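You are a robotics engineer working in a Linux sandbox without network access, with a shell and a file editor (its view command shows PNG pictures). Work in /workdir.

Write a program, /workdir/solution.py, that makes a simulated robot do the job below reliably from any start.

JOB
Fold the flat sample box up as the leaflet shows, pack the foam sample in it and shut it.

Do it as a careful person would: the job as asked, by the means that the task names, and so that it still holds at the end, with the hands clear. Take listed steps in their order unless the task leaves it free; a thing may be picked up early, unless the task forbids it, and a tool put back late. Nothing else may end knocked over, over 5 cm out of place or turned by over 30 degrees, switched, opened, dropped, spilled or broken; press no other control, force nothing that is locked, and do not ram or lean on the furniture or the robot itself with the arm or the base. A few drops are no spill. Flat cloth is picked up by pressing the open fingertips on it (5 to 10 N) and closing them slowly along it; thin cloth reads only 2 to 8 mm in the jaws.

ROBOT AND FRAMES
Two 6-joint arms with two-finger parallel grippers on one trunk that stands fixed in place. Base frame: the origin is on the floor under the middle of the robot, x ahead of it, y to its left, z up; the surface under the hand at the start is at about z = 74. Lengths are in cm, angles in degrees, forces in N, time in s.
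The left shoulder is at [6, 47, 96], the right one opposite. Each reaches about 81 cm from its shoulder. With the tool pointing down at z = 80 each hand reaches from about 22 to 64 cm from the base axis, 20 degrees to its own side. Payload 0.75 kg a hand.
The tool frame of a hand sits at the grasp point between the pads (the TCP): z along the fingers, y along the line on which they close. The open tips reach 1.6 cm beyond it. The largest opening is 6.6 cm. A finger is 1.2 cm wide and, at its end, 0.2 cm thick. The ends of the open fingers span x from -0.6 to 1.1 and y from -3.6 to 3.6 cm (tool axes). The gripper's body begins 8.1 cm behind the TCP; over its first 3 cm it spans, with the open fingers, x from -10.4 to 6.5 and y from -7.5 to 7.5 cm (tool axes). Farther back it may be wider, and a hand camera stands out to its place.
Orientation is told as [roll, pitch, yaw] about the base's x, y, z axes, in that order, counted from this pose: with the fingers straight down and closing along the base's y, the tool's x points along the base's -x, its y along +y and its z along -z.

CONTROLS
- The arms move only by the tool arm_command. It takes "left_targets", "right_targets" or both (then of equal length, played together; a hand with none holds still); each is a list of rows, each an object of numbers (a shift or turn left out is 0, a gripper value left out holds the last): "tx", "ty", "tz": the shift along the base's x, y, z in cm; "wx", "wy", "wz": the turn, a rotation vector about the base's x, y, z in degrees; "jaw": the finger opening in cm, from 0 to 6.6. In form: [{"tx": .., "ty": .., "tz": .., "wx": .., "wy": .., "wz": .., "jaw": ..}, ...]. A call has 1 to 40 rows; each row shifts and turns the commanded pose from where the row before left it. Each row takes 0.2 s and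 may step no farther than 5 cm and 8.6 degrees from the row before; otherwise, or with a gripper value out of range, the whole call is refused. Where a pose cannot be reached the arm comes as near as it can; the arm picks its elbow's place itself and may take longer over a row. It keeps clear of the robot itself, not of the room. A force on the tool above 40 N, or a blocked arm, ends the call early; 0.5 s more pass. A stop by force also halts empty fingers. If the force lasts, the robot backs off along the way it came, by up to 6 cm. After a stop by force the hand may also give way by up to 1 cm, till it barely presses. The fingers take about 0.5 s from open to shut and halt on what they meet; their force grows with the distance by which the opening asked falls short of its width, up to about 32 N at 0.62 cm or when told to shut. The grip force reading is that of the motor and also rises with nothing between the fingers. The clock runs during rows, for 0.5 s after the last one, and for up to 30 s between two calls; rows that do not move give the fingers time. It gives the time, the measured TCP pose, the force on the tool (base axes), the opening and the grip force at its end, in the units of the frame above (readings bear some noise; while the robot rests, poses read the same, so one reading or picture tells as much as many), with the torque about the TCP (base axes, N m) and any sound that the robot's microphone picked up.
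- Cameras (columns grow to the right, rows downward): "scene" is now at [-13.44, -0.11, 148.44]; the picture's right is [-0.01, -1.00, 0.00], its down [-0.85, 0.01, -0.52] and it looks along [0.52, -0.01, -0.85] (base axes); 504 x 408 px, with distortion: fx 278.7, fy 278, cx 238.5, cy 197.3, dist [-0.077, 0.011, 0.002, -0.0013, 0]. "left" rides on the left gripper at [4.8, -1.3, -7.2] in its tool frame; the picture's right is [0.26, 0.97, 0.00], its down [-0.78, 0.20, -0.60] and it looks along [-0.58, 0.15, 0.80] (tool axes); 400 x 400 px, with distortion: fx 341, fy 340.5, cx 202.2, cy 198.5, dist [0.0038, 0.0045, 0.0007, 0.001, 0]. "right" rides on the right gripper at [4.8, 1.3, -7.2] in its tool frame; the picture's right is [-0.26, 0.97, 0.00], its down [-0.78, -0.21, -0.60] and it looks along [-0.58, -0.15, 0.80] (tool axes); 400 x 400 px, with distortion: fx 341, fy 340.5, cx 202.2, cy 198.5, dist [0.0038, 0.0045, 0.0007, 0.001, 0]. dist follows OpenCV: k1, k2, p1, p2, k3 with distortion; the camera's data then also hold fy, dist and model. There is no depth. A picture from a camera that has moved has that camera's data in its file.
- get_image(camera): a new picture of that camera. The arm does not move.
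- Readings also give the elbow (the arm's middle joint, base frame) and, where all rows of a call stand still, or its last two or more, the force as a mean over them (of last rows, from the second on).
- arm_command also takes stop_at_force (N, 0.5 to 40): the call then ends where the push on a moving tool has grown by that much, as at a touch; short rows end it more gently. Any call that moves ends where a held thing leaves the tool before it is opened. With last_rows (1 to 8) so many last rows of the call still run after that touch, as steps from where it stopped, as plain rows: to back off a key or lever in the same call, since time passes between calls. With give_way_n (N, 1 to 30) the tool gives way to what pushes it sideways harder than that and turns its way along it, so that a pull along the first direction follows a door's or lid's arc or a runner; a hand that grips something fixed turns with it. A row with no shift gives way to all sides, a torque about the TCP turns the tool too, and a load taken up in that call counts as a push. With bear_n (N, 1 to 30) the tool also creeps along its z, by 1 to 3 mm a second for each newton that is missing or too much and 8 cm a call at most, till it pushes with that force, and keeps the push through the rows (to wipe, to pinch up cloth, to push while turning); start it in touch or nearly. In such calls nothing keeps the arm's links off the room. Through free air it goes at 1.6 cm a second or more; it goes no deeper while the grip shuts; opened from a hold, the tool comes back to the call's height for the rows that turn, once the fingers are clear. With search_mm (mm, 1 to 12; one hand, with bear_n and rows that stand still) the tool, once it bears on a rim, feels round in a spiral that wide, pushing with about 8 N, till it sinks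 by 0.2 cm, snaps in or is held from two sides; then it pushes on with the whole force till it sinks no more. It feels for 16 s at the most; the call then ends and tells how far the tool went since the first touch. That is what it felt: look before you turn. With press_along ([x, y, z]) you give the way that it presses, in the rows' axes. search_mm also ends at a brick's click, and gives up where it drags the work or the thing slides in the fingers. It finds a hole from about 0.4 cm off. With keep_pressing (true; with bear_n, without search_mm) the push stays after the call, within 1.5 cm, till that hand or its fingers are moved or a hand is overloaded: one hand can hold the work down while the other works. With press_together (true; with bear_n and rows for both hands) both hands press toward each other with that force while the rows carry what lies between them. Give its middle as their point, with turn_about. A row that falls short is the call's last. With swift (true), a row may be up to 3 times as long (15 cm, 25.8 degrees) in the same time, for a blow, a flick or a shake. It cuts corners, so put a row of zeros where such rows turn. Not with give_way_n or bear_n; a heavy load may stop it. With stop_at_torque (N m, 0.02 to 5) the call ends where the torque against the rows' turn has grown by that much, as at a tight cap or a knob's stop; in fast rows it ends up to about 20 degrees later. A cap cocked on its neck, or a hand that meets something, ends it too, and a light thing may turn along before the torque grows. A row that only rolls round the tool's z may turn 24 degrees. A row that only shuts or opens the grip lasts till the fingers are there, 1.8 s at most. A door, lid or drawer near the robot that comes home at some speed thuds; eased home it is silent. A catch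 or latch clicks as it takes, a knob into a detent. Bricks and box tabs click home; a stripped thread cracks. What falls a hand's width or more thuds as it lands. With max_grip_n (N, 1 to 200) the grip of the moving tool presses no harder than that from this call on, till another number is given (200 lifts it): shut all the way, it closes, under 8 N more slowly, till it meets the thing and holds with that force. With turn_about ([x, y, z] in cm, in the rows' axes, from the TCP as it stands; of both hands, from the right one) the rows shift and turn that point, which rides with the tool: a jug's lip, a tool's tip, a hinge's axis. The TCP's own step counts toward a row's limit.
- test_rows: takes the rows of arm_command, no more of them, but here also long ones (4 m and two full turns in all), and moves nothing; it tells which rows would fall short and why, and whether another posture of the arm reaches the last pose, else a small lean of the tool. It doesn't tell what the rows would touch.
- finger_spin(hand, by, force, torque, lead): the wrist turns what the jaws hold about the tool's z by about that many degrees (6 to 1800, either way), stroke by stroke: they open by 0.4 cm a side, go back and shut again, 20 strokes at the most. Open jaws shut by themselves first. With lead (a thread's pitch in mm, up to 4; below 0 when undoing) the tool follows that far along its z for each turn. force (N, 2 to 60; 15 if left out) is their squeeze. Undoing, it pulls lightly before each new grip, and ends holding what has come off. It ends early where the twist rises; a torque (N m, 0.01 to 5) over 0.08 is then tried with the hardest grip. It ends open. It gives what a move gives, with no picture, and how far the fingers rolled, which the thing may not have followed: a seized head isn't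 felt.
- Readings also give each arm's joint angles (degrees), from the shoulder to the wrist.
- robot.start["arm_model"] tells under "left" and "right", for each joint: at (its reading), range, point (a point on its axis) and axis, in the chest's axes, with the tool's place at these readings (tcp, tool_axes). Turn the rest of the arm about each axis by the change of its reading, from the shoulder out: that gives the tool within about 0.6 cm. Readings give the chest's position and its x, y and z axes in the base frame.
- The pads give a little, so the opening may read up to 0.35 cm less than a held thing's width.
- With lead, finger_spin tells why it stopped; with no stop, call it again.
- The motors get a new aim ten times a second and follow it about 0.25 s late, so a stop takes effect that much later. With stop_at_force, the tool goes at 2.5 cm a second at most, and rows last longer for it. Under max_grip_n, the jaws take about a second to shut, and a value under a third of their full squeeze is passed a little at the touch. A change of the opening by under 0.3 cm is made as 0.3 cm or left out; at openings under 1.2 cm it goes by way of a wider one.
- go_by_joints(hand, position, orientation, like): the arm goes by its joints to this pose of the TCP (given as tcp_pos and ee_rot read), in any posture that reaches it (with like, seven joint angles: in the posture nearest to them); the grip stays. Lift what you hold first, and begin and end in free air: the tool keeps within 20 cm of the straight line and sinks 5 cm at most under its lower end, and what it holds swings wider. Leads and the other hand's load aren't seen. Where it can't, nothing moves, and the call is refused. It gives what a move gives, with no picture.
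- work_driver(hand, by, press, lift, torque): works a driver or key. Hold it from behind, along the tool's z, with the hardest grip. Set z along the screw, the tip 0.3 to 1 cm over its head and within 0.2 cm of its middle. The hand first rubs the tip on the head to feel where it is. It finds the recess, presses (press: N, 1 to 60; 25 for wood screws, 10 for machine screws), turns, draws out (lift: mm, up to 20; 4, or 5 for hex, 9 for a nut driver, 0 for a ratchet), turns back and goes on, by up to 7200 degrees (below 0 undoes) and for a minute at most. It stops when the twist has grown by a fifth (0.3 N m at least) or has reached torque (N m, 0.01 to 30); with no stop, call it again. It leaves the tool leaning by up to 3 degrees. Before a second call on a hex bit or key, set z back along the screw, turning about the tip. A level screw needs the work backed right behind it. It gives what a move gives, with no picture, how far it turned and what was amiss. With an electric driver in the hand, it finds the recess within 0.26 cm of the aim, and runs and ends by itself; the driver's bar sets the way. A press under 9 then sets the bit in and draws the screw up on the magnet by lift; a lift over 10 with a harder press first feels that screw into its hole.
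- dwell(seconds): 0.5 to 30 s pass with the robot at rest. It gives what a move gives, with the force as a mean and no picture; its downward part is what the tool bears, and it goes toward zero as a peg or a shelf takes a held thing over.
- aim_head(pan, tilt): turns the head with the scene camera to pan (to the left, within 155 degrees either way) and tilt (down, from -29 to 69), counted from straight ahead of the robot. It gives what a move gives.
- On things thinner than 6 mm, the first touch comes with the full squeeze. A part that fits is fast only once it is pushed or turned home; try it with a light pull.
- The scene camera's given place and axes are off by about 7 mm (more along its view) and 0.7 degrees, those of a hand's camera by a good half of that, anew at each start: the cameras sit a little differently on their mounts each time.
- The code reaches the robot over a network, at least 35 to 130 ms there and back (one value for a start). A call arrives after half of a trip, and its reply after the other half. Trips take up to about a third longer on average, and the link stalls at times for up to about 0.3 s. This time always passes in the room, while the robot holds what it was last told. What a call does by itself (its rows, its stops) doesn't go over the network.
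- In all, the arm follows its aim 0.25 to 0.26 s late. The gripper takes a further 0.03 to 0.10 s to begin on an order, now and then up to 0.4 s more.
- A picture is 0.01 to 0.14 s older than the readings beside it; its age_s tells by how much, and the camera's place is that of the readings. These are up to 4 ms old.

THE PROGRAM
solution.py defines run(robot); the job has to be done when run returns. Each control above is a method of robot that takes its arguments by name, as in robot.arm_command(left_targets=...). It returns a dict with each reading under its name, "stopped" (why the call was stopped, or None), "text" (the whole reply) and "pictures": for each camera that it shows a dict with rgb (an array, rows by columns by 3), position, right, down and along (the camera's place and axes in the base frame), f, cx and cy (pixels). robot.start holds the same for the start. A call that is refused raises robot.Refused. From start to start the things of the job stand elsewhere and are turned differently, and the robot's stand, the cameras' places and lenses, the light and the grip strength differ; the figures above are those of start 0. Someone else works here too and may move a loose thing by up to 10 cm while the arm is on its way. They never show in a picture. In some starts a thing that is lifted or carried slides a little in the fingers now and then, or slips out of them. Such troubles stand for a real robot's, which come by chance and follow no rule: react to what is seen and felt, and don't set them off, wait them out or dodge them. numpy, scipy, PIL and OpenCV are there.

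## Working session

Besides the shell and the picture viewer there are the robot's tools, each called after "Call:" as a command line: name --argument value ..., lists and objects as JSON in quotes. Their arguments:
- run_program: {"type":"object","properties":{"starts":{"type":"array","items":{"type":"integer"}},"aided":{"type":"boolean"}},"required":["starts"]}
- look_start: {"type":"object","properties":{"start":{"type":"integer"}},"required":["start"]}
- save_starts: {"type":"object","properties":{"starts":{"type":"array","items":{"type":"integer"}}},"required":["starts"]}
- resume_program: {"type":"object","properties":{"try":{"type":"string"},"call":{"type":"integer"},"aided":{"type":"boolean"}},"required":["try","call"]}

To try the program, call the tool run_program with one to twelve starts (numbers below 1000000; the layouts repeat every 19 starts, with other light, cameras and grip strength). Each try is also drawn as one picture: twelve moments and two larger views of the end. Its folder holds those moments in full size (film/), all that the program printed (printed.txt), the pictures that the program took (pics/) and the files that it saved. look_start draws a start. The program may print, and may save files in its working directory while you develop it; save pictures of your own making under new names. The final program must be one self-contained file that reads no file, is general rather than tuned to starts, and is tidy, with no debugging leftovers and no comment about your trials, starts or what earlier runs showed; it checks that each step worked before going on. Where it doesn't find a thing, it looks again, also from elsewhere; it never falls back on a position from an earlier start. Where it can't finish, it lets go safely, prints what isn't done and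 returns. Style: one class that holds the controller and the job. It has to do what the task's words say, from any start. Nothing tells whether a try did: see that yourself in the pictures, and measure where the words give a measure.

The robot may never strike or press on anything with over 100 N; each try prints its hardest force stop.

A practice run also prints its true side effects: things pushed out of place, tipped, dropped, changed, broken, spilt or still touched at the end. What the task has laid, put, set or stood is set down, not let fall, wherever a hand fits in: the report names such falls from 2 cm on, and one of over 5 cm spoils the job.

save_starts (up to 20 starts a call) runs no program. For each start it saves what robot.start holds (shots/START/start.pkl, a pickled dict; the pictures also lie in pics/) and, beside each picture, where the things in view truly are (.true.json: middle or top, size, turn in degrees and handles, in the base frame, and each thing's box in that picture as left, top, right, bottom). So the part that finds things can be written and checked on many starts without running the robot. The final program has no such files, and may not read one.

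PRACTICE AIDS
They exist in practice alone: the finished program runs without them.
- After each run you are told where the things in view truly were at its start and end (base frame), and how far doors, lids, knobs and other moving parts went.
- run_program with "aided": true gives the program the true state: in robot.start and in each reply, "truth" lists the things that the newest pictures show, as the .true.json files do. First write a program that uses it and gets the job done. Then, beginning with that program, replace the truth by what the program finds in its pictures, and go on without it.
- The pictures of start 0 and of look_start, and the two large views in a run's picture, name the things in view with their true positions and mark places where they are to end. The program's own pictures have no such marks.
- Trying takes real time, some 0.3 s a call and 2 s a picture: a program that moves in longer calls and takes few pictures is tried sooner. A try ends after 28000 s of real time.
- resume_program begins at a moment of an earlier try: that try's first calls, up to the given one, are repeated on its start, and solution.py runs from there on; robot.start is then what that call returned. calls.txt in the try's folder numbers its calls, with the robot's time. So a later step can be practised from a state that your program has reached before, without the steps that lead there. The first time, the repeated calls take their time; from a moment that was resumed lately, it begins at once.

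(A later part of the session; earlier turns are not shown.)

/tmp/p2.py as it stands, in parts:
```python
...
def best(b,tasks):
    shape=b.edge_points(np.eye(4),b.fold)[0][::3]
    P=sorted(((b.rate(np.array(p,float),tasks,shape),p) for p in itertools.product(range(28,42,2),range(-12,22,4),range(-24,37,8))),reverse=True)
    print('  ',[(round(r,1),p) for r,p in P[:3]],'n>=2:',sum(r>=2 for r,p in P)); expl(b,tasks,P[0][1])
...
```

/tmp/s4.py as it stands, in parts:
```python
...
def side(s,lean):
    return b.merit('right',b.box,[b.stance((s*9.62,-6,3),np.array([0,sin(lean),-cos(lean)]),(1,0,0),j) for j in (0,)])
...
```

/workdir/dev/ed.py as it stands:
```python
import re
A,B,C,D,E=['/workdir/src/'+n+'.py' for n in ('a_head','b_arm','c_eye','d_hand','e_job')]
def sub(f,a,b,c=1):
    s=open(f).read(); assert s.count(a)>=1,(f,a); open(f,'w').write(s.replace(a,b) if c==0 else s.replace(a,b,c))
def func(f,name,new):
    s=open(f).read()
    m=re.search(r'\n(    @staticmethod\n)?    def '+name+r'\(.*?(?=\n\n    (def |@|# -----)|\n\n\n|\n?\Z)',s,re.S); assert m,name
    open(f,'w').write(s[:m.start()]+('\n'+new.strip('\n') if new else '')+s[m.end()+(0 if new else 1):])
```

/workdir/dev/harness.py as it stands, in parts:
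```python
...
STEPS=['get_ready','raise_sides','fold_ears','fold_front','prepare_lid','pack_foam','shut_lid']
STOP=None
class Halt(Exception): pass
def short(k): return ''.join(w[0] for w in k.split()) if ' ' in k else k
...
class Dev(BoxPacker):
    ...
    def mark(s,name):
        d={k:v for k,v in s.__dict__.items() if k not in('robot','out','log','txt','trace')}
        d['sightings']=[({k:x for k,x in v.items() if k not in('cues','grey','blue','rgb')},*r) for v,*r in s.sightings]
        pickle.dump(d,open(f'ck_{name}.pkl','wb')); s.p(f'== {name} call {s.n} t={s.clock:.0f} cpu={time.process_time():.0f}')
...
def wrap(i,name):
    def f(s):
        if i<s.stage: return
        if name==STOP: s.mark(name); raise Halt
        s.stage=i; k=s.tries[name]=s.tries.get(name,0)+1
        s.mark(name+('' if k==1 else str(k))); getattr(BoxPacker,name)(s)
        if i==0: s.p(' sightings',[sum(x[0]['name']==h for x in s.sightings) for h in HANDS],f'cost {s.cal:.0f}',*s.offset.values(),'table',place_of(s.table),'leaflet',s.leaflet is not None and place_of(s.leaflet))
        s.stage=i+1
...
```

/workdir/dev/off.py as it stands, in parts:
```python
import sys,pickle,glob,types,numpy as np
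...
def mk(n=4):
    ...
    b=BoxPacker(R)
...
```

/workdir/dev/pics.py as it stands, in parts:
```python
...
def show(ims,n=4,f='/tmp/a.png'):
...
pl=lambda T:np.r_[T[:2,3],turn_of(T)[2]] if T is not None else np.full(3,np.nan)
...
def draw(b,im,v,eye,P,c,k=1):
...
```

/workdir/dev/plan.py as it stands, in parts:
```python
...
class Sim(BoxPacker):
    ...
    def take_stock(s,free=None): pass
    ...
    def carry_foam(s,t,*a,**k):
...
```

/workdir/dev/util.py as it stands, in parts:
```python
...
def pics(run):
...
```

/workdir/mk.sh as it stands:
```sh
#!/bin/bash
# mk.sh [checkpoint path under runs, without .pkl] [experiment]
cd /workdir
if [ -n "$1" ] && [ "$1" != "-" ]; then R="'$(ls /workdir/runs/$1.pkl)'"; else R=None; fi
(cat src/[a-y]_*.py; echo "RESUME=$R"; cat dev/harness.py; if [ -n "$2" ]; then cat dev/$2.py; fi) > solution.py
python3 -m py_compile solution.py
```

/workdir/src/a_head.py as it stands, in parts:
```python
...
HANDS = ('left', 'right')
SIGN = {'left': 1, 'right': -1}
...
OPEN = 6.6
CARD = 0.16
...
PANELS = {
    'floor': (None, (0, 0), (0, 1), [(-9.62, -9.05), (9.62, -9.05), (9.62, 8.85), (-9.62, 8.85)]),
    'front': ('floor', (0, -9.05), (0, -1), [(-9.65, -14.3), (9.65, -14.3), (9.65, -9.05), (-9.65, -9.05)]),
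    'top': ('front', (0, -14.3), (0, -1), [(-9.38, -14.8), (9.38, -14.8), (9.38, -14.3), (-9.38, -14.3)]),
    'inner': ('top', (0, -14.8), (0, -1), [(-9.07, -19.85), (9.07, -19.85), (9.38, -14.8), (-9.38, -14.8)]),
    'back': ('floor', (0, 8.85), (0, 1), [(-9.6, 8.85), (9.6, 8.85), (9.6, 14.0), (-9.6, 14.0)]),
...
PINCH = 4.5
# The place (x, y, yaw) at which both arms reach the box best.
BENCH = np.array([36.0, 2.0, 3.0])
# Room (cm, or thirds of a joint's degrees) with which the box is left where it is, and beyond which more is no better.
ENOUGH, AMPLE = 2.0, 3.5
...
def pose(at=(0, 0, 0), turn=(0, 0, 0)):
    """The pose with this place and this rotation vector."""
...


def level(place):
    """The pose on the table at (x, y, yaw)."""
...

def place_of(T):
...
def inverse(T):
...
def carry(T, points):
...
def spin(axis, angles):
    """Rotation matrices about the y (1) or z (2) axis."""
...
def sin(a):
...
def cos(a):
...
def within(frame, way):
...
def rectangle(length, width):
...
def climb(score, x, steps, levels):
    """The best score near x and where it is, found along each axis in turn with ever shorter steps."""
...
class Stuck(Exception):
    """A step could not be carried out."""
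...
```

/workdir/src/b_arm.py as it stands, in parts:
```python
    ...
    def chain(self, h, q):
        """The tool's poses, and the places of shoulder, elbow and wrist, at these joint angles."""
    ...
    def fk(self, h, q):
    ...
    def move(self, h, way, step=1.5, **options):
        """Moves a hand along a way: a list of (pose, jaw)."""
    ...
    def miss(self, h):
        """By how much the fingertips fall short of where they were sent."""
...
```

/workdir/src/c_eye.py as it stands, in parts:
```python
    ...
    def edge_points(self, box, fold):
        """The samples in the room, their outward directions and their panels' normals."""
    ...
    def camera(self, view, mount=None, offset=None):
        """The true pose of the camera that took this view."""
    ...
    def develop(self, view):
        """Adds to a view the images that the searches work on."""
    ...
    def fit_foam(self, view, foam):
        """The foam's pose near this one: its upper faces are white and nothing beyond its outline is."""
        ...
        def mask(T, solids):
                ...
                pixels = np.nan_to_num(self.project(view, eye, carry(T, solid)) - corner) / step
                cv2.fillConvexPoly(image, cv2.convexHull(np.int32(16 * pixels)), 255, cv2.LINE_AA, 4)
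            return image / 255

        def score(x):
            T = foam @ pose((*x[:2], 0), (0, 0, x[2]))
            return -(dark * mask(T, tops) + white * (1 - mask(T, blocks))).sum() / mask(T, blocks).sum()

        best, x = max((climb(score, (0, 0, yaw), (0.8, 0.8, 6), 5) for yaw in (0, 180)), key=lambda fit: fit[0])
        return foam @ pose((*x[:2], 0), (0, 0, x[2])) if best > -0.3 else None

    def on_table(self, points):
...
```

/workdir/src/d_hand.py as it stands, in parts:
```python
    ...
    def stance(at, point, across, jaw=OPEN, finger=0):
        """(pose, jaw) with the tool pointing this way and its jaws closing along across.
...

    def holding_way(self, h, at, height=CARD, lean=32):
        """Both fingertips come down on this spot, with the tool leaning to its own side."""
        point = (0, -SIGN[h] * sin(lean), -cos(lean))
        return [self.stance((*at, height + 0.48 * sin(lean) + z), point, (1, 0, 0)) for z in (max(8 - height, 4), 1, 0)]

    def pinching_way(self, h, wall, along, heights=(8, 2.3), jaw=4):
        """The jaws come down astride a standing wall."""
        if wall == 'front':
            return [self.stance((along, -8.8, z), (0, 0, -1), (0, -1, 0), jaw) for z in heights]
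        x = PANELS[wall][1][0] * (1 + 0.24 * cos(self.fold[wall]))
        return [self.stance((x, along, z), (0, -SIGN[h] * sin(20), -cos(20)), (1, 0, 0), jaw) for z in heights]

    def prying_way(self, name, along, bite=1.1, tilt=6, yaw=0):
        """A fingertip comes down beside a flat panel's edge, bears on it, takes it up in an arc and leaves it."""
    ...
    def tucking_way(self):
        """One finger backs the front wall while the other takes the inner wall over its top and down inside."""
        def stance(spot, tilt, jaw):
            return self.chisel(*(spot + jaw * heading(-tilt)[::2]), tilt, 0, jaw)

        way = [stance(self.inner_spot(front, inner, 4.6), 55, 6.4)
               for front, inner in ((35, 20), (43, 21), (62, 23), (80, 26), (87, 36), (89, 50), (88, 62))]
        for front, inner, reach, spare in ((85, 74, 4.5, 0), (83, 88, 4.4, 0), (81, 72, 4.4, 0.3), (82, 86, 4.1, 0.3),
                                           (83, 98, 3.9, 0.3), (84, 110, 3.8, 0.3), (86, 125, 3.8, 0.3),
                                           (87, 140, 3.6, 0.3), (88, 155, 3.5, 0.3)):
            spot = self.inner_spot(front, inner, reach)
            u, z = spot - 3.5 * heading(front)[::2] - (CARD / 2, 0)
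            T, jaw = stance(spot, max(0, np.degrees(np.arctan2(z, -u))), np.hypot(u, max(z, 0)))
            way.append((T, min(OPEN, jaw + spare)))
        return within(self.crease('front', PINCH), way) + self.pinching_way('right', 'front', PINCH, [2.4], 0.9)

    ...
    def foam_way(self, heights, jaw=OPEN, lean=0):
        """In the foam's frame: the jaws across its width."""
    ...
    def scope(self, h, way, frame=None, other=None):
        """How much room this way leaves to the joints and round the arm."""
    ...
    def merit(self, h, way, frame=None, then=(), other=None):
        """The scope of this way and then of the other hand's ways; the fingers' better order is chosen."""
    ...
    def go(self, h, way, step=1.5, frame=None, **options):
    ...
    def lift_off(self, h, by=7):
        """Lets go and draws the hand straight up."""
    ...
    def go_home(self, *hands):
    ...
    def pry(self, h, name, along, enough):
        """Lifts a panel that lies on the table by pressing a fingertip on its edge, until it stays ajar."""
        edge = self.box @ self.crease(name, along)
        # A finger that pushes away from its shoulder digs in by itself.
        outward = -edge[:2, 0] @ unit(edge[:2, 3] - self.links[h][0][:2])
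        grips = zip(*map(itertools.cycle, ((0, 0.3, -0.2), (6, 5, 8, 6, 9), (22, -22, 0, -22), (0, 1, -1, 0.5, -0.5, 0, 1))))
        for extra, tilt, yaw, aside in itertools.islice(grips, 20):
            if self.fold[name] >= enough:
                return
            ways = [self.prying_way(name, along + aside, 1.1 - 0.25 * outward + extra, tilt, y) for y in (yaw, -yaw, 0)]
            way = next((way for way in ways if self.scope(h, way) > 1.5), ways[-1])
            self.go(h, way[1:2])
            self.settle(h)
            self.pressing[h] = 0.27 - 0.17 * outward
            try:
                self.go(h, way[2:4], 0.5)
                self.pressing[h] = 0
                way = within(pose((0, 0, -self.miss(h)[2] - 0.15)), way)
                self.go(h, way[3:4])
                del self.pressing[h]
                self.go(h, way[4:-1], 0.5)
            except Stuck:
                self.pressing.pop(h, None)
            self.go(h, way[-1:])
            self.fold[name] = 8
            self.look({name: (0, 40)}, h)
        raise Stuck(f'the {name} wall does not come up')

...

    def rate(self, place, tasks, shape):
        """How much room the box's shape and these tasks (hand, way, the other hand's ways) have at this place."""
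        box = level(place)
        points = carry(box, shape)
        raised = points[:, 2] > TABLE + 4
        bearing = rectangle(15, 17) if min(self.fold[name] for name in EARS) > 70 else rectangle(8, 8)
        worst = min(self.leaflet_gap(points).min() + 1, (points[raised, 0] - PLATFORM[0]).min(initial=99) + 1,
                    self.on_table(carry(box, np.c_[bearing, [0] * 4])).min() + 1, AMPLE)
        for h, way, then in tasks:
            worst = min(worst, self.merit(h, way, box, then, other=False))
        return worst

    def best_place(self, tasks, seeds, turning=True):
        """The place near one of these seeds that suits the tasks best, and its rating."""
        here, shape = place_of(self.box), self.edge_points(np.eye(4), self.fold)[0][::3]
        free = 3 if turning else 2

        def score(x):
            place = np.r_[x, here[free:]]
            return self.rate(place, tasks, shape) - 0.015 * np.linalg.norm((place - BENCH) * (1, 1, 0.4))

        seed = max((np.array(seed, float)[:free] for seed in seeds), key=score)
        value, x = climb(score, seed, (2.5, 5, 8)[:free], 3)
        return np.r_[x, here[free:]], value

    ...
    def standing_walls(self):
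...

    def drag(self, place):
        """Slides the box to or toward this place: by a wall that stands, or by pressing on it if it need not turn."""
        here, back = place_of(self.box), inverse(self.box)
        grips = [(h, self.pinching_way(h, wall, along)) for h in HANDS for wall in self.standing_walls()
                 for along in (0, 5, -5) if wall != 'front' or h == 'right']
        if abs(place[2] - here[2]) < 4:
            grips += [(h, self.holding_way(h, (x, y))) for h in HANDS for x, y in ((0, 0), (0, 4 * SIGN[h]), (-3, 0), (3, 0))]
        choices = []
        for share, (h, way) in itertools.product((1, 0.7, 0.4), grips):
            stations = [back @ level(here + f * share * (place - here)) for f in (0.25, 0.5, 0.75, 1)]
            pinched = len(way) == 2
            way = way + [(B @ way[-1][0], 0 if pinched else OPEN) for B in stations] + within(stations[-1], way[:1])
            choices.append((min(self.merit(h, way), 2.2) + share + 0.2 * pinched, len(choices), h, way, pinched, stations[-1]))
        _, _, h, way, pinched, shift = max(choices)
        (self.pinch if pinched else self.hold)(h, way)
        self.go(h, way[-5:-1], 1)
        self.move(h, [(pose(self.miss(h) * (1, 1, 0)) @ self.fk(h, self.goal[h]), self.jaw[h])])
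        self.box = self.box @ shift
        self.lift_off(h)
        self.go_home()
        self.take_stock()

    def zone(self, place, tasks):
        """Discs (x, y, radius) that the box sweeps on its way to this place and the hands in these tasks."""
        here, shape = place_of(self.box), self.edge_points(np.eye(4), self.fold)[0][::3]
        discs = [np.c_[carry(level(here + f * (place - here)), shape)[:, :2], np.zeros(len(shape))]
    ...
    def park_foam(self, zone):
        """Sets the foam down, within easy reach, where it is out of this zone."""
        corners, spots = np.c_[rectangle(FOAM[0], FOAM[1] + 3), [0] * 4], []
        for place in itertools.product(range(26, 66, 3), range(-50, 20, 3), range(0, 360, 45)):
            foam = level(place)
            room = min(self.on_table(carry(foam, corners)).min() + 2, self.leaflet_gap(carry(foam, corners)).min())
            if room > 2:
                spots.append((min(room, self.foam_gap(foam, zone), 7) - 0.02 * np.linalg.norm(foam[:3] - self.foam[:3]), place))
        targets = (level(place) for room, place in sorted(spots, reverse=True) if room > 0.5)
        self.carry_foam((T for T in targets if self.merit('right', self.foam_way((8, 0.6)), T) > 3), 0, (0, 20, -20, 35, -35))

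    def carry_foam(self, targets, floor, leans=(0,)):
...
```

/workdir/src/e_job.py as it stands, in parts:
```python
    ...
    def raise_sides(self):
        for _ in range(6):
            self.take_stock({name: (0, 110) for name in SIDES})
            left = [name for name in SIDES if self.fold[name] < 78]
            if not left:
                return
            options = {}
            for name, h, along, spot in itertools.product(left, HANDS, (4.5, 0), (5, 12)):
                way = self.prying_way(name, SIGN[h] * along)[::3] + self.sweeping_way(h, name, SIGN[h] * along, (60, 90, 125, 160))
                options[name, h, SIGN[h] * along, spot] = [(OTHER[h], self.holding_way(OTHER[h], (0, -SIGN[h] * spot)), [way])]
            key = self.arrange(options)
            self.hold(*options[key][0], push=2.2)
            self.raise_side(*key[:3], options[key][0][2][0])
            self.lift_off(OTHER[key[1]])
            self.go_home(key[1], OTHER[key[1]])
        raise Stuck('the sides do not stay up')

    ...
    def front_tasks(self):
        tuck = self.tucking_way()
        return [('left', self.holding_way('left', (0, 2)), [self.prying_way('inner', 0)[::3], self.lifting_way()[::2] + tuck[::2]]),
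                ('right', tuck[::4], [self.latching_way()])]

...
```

```bash
cd /workdir; python3 - <<'X'
exec(open('/workdir/dev/ed.py').read())
func(D,'holding_way','''
    def holding_way(self, h, at, height=CARD, lean=32, yaw=0):
        """Both fingertips come down on this spot, with the tool leaning to its own side."""
        point, turn = (0, -SIGN[h] * sin(lean), -cos(lean)), spin(2, yaw)
        return [self.stance((*at, height + 0.48 * sin(lean) + z), turn @ point, turn[:, 0]) for z in (max(8 - height, 4), 1, 0)]
''')
func(D,'pinching_way','''
    def pinching_way(self, wall, along, heights=(8, 2.3), jaw=4, lean=0):
        """The jaws come down astride a standing wall."""
        if wall == 'front':
            return [self.stance((along, -8.8, z), (sin(lean), 0, -cos(lean)), (0, -1, 0), jaw) for z in heights]
        x = PANELS[wall][1][0] * (1 + 0.24 * cos(self.fold[wall]))
        return [self.stance((x, along, z), (0, sin(lean), -cos(lean)), (1, 0, 0), jaw) for z in heights]
''')
sub(D,"self.pinching_way('right', 'front'","self.pinching_way('front'",0)
sub(E,"self.pinching_way('right', 'front'","self.pinching_way('front'",0)
func(D,'drag','''
    def drag(self, place):
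        """Slides the box to or toward this place: by a wall that stands or, without turning it, by pressing on it."""
        here, back = place_of(self.box), inverse(self.box)
        grips = [(h, self.pinching_way(wall, along, lean=lean), True)
                 for h, wall, along, lean in itertools.product(HANDS, self.standing_walls(), (0, 5, -5), (0, 20, -20))]
        grips += [(h, self.holding_way(h, (0, y * SIGN[h]), CARD, lean, yaw), False)
                  for h, y, lean, yaw in itertools.product(HANDS, (0, 4), (30, 12), (0, -35, 35))]
        choices = []
        for share, (h, way, pinched) in itertools.product((1, 0.7, 0.4), grips):
            step = share * (place - here) * (1, 1, pinched)
            gain = 1 - np.linalg.norm((here + step - place) * YARDSTICK) / np.linalg.norm((here - place) * YARDSTICK)
            if gain > 0.2 and gain + 2.2 > max(choices, default=[0])[0]:
                stations = [back @ level(here + f * step) for f in (0.25, 0.5, 0.75, 1)]
                way = way + [(B @ way[-1][0], 0 if pinched else OPEN) for B in stations] + within(stations[-1], way[:1])
                choices.append((min(self.merit(h, way), 2.2) + gain, -len(choices), h, way, pinched, stations[-1]))
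        _, _, h, way, pinched, shift = max(choices)
        (self.pinch if pinched else self.hold)(h, way)
        self.go(h, way[-5:-1], 1)
        self.move(h, [(pose(self.miss(h) * (1, 1, 0)) @ self.fk(h, self.goal[h]), self.jaw[h])])
        self.box = self.box @ shift
        self.lift_off(h)
        self.go_home()
        self.take_stock()
''')
sub(A,'''# The place (x, y, yaw) at which both arms reach the box best.
BENCH = np.array([36.0, 2.0, 3.0])
''','''# The place (x, y, yaw) at which both arms reach the box best, and how far apart two places count.
BENCH, YARDSTICK = np.array([36.0, 2.0, 3.0]), (1, 1, 0.4)
''')
sub(D,"(place - BENCH) * (1, 1, 0.4)","(place - BENCH) * YARDSTICK")
sub(D,'''        targets = (level(place) for room, place in sorted(spots, reverse=True) if room > 0.5)
        self.carry_foam((T for T in targets if self.merit('right', self.foam_way((8, 0.6)), T) > 3), 0, (0, 20, -20, 35, -35))
''','''        targets = [level(place) for room, place in sorted(spots, reverse=True) if room > 0.5]
        handy = (T for T in targets if self.merit('right', self.foam_way((8, 0.6)), T) > 3)
        self.carry_foam(itertools.chain(handy, targets), 0, (0, 20, -20, 35, -35))
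''')
sub(D,"Sets the foam down, within easy reach, where","Sets the foam down, within easy reach if it can, where")
X
cat > dev/pl.sh <<'E'
#!/bin/bash
cd /workdir; a=(); b=(); i=0; for n in ${@:-$(seq 0 18)}; do if ((i++%2)); then a+=($n); else b+=($n); fi; done
python3 dev/plan.py ${a[@]} > /tmp/o1.txt 2>&1 &  python3 dev/plan.py ${b[@]} > /tmp/o2.txt 2>&1; wait
cat /tmp/o2.txt /tmp/o1.txt | sed 's/  */ /g; s/\[ /[/g; s/ \]/]/g; s/\. / /g; s/\.\]/]/g' | cut -c1-200 > /tmp/o.txt
awk '/^[0-9]/{printf "%s\n%s:",(NR>1?" drags " d " foams " f:""),$1; d=0;f=0; next} /drag to/{d++} /^ foam/{f++} /STUCK|!!|rows|Error/{printf "%s",$0} END{print " drags " d " foams " f}' /tmp/o.txt
E
chmod +x dev/pl.sh; time dev/pl.sh; awk '/^[0-9]/{p=($1==8||$1==1||$1==5)} p' /tmp/o.txt
```

```text
0: STUCK raise_sides there is no room to work ['<module>:47', 'raise_sides:1403', 'arrange:39', 'arrange:1216'] drags 7 foams 1
2: rows 2252 drags 2 foams 2
4: rows 2133 drags 2 foams 2
6: rows 2165 drags 3 foams 2
8: rows 2968 drags 8 foams 4
10: rows 2236 drags 2 foams 2
12: rows 2373 drags 4 foams 3
14: rows 2254 drags 3 foams 2
16: rows 2293 drags 3 foams 3
18: rows 2214 drags 2 foams 2
1: !! left leeway 13 room 0.4 ['pry:1138', 'raise_side:1413', 'raise_sides:1405'] rows 2126 drags 2 foams 2
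3: rows 2516 drags 6 foams 2
5: rows 2628 drags 7 foams 2
7: rows 2211 drags 2 foams 2
9: rows 2207 drags 2 foams 2
11: rows 2297 drags 3 foams 2
13: rows 1996 drags 1 foams 2
15: rows 2234 drags 3 foams 2
17: rows 2154 drags 2 foams 2
8 [35.4 11.3 61] table [43 24.5 42.5] leaflet [54.3 26.7 46] foam [56.3 -8.9 170]
 foam [56.3 -8.9 170] -> [59 -26 135]
 drag to [35 -2 61] got [35 -2 61]
 arranged ('far side', 'left', 4.5, 5) [35 -2 61] rate 2.3 2s
 drag to [43.1 -2 15] got [43.1 -2 15]
 arranged ('near side', 'left', 4.5, 5) [43.1 -2 15] rate 3.1 1s
 arranged ('near front ear', 3) [43.1 -2 15] rate 2.9 0s
 arranged ('near back ear', 3) [43.1 -2 15] rate 2.7 0s
 drag to [36.2 1.8 9] got [36.2 1.7 9]
 arranged ('far back ear', 3) [36.2 1.7 9] rate 3.5 0s
 drag to [37.5 -2 4] got [37.5 -2 4]
 arranged ('far front ear', 3) [37.5 -2 4] rate 3.5 0s
 foam [59 -26 135] -> [65 -20 -135]
 drag to [43.1 -2 15] got [43.1 -2 15]
 arranged front [43.1 -2 15] rate 2.7 2s
 drag to [35 5.5 11] got [35 5.5 11]
 arranged lid [35 5.5 11] rate 1.9 1s
 foam [65 -20 -135] -> [56 -20 135]
 drag to [42.5 -2 21] got [42.5 -2 21]
 arranged foam [42.5 -2 21] rate 3.0 0s
 foam [56 -20 135] -> [42.4 -1.7 -159]
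 drag to [39.4 8 15] got [39.4 8 15]
 arranged shut [39.4 8 15] rate 3.5 1s
 rows 2968
1 [40.9 18.4 31] table [53 18 2] leaflet [61.2 26.7 2] foam [46 -14 -79]
 foam [46 -14 -79] -> [59 -26 -90]
 drag to [36.2 1.8 31] got [36.2 1.7 31]
 arranged ('far side', 'left', 4.5, 5) [36.2 1.7 31] rate 3.5 3s
 arranged ('near side', 'left', 0, 12) [36.2 1.7 31] rate 2.0 0s
 !! left leeway 13 room 0.4 ['pry:1138', 'raise_side:1413', 'raise_sides:1405']
 arranged ('far back ear', 3) [36.2 1.7 31] rate 3.5 0s
 drag to [36.2 0.5 2] got [36.2 0.5 2]
 arranged ('far front ear', 3) [36.2 0.5 2] rate 3.5 1s
 arranged ('near back ear', 3) [36.2 0.5 2] rate 2.7 0s
 arranged front [36.2 0.5 2] rate 2.7 0s
 arranged lid [36.2 0.5 2] rate 3.5 0s
 arranged foam [36.2 0.5 2] rate 3.5 0s
 foam [59 -26 -90] -> [36.2 0.8 2]
 arranged shut [36.2 0.5 2] rate 3.5 0s
 rows 2126
5 [32 28.4 -6] table [45 27 -1] leaflet [51.7 32 -5] foam [38.2 -4.1 107]
 arranged ('far side', 'left', 4.5, 12) [32 28.4 -6] rate 2.4 0s
 foam [38.2 -4.1 107] -> [59 -26 180]
 drag to [39.4 1.8 13] got [39.4 1.8 -6]
 drag to [39.4 1.8 13] got [39.4 1.8 7.3]
 drag to [39.4 1.8 13] got [39.4 1.8 9.6]
 arranged ('near side', 'left', 4.5, 5) [39.4 1.8 9.6] rate 2.2 7s
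 arranged ('near back ear', 3) [39.4 1.8 9.6] rate 2.2 0s
 arranged ('near front ear', 3) [39.4 1.8 9.6] rate 2.2 0s
 drag to [35 1.8 2] got [35 1.7 2]
 arranged ('far front ear', 3) [35 1.7 2] rate 3.5 1s
 drag to [35 5.5 15] got [35 5.5 15]
 arranged ('far back ear', 3) [35 5.5 15] rate 3.5 0s
 drag to [36.2 1.8 4] got [36.2 1.7 4]
 arranged front [36.2 1.7 4] rate 2.7 1s
 drag to [31.2 1.8 2] got [31.2 1.8 2]
 arranged lid [31.2 1.8 2] rate 3.5 1s
 arranged foam [31.2 1.8 2] rate 3.5 0s
 foam [59 -26 180] -> [31.2 2 -178]
 arranged shut [31.2 1.8 2] rate 3.5 0s
 rows 2628
real	1m35.986s
user	2m43.425s
sys	0m0.666s
```

```bash
cd /workdir; python3 - <<'X'
exec(open('/workdir/dev/ed.py').read())
sub(D,'''        for share, (h, way, pinched) in itertools.product((1, 0.7, 0.4), grips):
            step = share * (place - here) * (1, 1, pinched)
            gain = 1 - np.linalg.norm((here + step - place) * YARDSTICK) / np.linalg.norm((here - place) * YARDSTICK)
            if gain > 0.2 and gain + 2.2 > max(choices, default=[0])[0]:
                stations = [back @ level(here + f * step) for f in (0.25, 0.5, 0.75, 1)]
                way = way + [(B @ way[-1][0], 0 if pinched else OPEN) for B in stations] + within(stations[-1], way[:1])
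                choices.append((min(self.merit(h, way), 2.2) + gain, -len(choices), h, way, pinched, stations[-1]))
        _, _, h, way, pinched, shift = max(choices)
''','''        for slide, turn in ((1, 1), (0.6, 1), (0.3, 1), (0, 1), (0.6, 0.6), (0.3, 0.3), (1, 0), (0.6, 0), (0.3, 0)):
            step = (place - here) * (slide, slide, turn)
            gain = 1 - np.linalg.norm(here + step - place) / np.linalg.norm(here - place)
            stations = [back @ level(here + f * step) for f in (0.25, 0.5, 0.75, 1)]
            room = min(self.rate(here + f * step, [], self.shape()) + 1 for f in (0.5, 1))
            for h, way, pinched in grips:
                if gain > 0.02 and pinched == (turn > 0) and gain + 2.2 > max(choices, default=[0])[0]:
                    way = way + [(B @ way[-1][0], 0 if pinched else OPEN) for B in stations] + within(stations[-1], way[:1])
                    choices.append((min(self.merit(h, way), room, 2.2) + gain, -len(choices), h, way, pinched, stations[-1]))
        if not choices:
            raise Stuck('the box cannot be moved')
        _, _, h, way, pinched, shift = max(choices)
''')
sub(D,"self.edge_points(np.eye(4), self.fold)[0][::3]","self.shape()",0)
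sub(D,"    def rate(self","""    def shape(self):
        return self.edge_points(np.eye(4), self.fold)[0][::3]

    def rate(self""")
sub(D,'''            ways = [self.prying_way(name, along + aside, 1.1 - 0.25 * outward + extra, tilt, y) for y in (yaw, -yaw, 0)]
            way = next((way for way in ways if self.scope(h, way) > 1.5), ways[-1])
''','''            bite = 1.1 - 0.25 * outward + extra
            ways = (self.prying_way(name, along + aside, bite, tilt, y) for y in (yaw, -yaw, 0))
            way = next((way for way in ways if self.scope(h, way[1:]) > 1.5), self.prying_way(name, along, bite))
''')
sub(E,"self.prying_way(name, SIGN[h] * along)[::3]","self.prying_way(name, SIGN[h] * along)[::2]")
sub(E,"self.prying_way('inner', 0)[::3]","self.prying_way('inner', 0)[::2]")
X
time dev/pl.sh; awk '/^[0-9]/{p=($1==0||$1==5)} p' /tmp/o.txt
```

```text
0: rows 2057 drags 2 foams 2
2: rows 2062 drags 2 foams 2
4: rows 2150 drags 2 foams 2
6: rows 2487 drags 6 foams 2
8: rows 2858 drags 8 foams 3
10: rows 2218 drags 2 foams 2
12: rows 2401 drags 4 foams 3
14: rows 2358 drags 3 foams 2
16: rows 2317 drags 3 foams 3
18: rows 2191 drags 2 foams 2
1: rows 2232 drags 3 foams 2
3: rows 2620 drags 6 foams 3
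5: rows 2603 drags 7 foams 3
7: rows 2238 drags 2 foams 2
9: rows 2215 drags 3 foams 2
11: rows 2371 drags 3 foams 2
13: rows 2173 drags 2 foams 2
15: rows 2361 drags 4 foams 2
17: rows 2169 drags 2 foams 2
0 [31.4 1.5 -12] table [44.5 8 0] leaflet [52.2 9.1 -2] foam [34.4 -22.8 118]
 foam [34.4 -22.8 118] -> [26 -32 135]
 arranged ('far side', 'right', -4.5, 5) [31.4 1.5 -12] rate 3.0 2s
 drag to [37.5 1.8 15] got [37.5 1.8 15]
 arranged ('near side', 'right', -4.5, 5) [37.5 1.8 15] rate 1.3 3s
 drag to [35 1.8 3] got [35 1.7 3]
 arranged ('far back ear', 3) [35 1.7 3] rate 3.5 1s
 arranged ('near front ear', 3) [35 1.7 3] rate 2.9 0s
 arranged front [35 1.7 3] rate 2.7 0s
 arranged lid [35 1.7 3] rate 2.4 0s
 arranged foam [35 1.7 3] rate 3.5 0s
 foam [26 -32 135] -> [35 2 -177]
 arranged shut [35 1.7 3] rate 3.5 0s
 rows 2057
5 [32 28.4 -6] table [45 27 -1] leaflet [51.7 32 -5] foam [38.2 -4.1 107]
 foam [38.2 -4.1 107] -> [56 -20 45]
 drag to [31.2 0.5 -6] got [31.2 0.5 -6]
 arranged ('far side', 'right', -4.5, 5) [31.2 0.5 -6] rate 3.5 4s
 foam [56 -20 45] -> [59 -26 45]
 drag to [40 1.8 25] got [36.5 1.3 25]
 drag to [40 1.8 25] got [40 1.7 25]
 arranged ('near side', 'left', 0, 12) [40 1.7 25] rate 3.5 6s
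 arranged ('near back ear', 3) [40 1.7 25] rate 3.5 0s
 drag to [35 1.8 2] got [35 1.8 2]
 arranged ('far front ear', 3) [35 1.8 2] rate 3.5 1s
 drag to [35 5.5 15] got [35 5.5 15]
 arranged ('far back ear', 3) [35 5.5 15] rate 3.5 1s
 drag to [36.2 1.8 4] got [36.2 1.7 4]
 arranged front [36.2 1.7 4] rate 2.7 1s
 drag to [31.2 1.8 2] got [31.3 1.8 2]
 arranged lid [31.3 1.8 2] rate 3.5 1s
 arranged foam [31.3 1.8 2] rate 3.5 0s
 foam [59 -26 45] -> [31.2 2 2]
 arranged shut [31.3 1.8 2] rate 3.5 0s
 rows 2603
real	1m42.521s
user	3m8.436s
sys	0m0.687s
```

```bash
cd /workdir; cat > /tmp/f.py <<'E'
exec(open('/workdir/dev/pics.py').read())
ims=[]
for f in sorted(glob.glob('/workdir/runs/063*/log.pkl')):
    L=pickle.load(open(f,'rb')); n=int(f.split('start')[1].split('/')[0]); b=mk(n%19)
    k=0
    for i,l in enumerate(L):
        v=l['view']
        if v['name']=='scene': b.develop(dict(v)); continue
        if l['foam'] is None: b.develop(dict(v)); continue
        b.mount[v['name']]=l['mount']; b.offset=l['offset']; v=b.develop(dict(v))
        T=b.fk(v['name'],v['q']+b.offset[v['name']])
        if np.linalg.norm((T-l['foam'])[:2,3])>2 or k>1: continue
        k+=1
        s=b.fit_foam(v,l['foam']); print(n,i,pl(l['foam']),pl(s),pl(l['truth'][2]))
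        im=v['rgb'].copy()
        if s is not None: draw(b,im,v,b.camera(v),carry(s,np.c_[rectangle(11,5.6),[2]*4]),(255,0,0))
        draw(b,im,v,b.camera(v),carry(l['foam'],np.c_[rectangle(11,5.6),[2]*4]),(0,0,255))
        ims.append(im)
show(ims[:4])
E
python3 /tmp/f.py
```

```text
11 22 [44.  -7.2 28.1] [nan nan nan] [  44.    -7.1 -152. ]
11 25 [44.  -7.2 28.1] [nan nan nan] [  44.    -7.1 -152. ]
18 22 [ 50.  -20.7 -81. ] [nan nan nan] [ 50.  -20.4  99. ]
18 25 [ 50.  -20.7 -81. ] [nan nan nan] [ 50.  -20.4  99. ]
4 81 [  35.9  -24.4 -133.5] [  35.7  -24.7 -134.6] [ 36.8 -24.4  47. ]
4 85 [  35.9  -24.4 -133.5] [  35.7  -24.7 -134.2] [ 36.8 -24.4  47. ]
```

View /tmp/a.png

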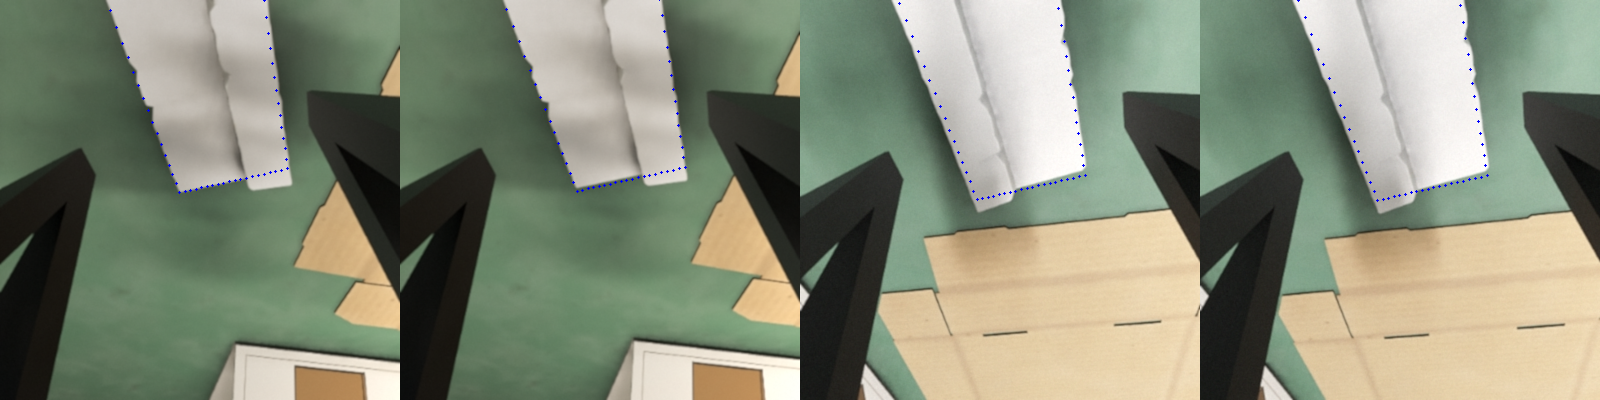

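```bash
cd /workdir; sed -i 's/        return foam @ pose((\*x\[:2\], 0), (0, 0, x\[2\])) if best > -0.3 else None/        self.dbg=(best,x,white,dark,mask(foam,tops),mask(foam,blocks))\n&/' src/c_eye.py; sed -i 's/^        im=v\[.rgb.\].copy()/        print(b.dbg[:2]); ims+=[255*z for z in b.dbg[2:]]; continue/; s/^show.*/show(ims,8)/' /tmp/f.py; python3 /tmp/f.py; sed -i '/self.dbg=/d' src/c_eye.py
```

```text
11 22 [44.  -7.2 28.1] [nan nan nan] [  44.    -7.1 -152. ]
(np.float64(-0.315287309614723), array([-0.1, -0.1, -1.1]))
11 25 [44.  -7.2 28.1] [nan nan nan] [  44.    -7.1 -152. ]
(np.float64(-0.30429405183518593), array([-0.3, -0.1, -1.5]))
18 22 [ 50.  -20.7 -81. ] [nan nan nan] [ 50.  -20.4  99. ]
(np.float64(-0.43933989095155035), array([ 0.3, -0.1, -0.8]))
18 25 [ 50.  -20.7 -81. ] [nan nan nan] [ 50.  -20.4  99. ]
(np.float64(-0.4417406820870739), array([ 0.3, -0.2, -1.1]))
4 81 [  35.9  -24.4 -133.5] [  35.7  -24.7 -134.6] [ 36.8 -24.4  47. ]
(np.float64(-0.19941944327399017), array([ 0.4,  0.1, -1.1]))
4 85 [  35.9  -24.4 -133.5] [  35.7  -24.7 -134.2] [ 36.8 -24.4  47. ]
(np.float64(-0.2021755437241841), array([ 0.3,  0.1, -0.8]))
```

View /tmp/a.png

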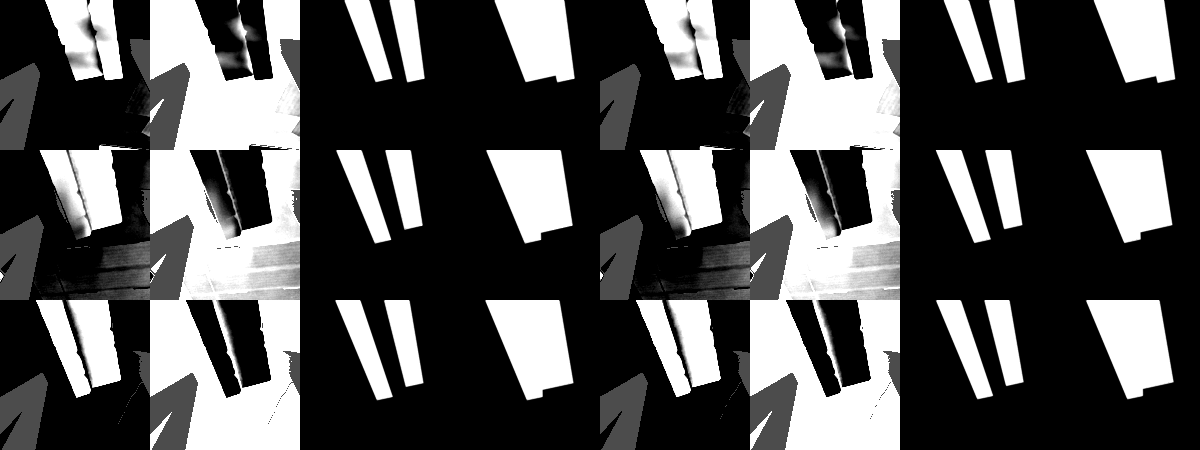

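```bash
cd /workdir; python3 - <<'X'
exec(open('/workdir/dev/ed.py').read())
sub(C,'''        best, x = max((climb(score, (0, 0, yaw), (0.8, 0.8, 6), 5) for yaw in (0, 180)), key=lambda fit: fit[0])
        return foam @ pose((*x[:2], 0), (0, 0, x[2])) if best > -0.3 else None
''','''        _, x = max((climb(score, (0, 0, yaw), (0.8, 0.8, 6), 5) for yaw in (0, 180)), key=lambda fit: fit[0])
        found = foam @ pose((*x[:2], 0), (0, 0, x[2]))
        shown = mask(found, tops)
        return found if (white * shown).sum() > 0.55 * shown.sum() > 300 and np.abs(x[:2]).max() < 2.5 else None
''')
sub(C,"/ mask(T, blocks).sum()","/ (1 + mask(T, blocks).sum())")
sub('/workdir/dev/harness.py',"        s.stage=i; k=s.tries[name]=s.tries.get(name,0)+1\n","        s.stage=i; k=s.tries[name]=s.tries.get(name,0)+1\n        if k>TRIES: s.mark(name+str(k)); raise Halt\n")
sub('/workdir/dev/harness.py',"STOP=None\n","STOP=None; TRIES=2\n")
X
sed -i 's/print(b.dbg\[:2\]); ims+=.*; continue/ims.append(v["rgb"]); continue/' /tmp/f.py; python3 /tmp/f.py; ./mk.sh
```

```text
11 22 [44.  -7.2 28.1] [43.9 -7.3 27. ] [  44.    -7.1 -152. ]
11 25 [44.  -7.2 28.1] [43.7 -7.4 26.6] [  44.    -7.1 -152. ]
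18 22 [ 50.  -20.7 -81. ] [ 50.  -21.  -81.8] [ 50.  -20.4  99. ]
18 25 [ 50.  -20.7 -81. ] [ 49.9 -21.  -82.1] [ 50.  -20.4  99. ]
4 81 [  35.9  -24.4 -133.5] [  35.7  -24.7 -134.6] [ 36.8 -24.4  47. ]
4 85 [  35.9  -24.4 -133.5] [  35.7  -24.7 -134.2] [ 36.8 -24.4  47. ]
```

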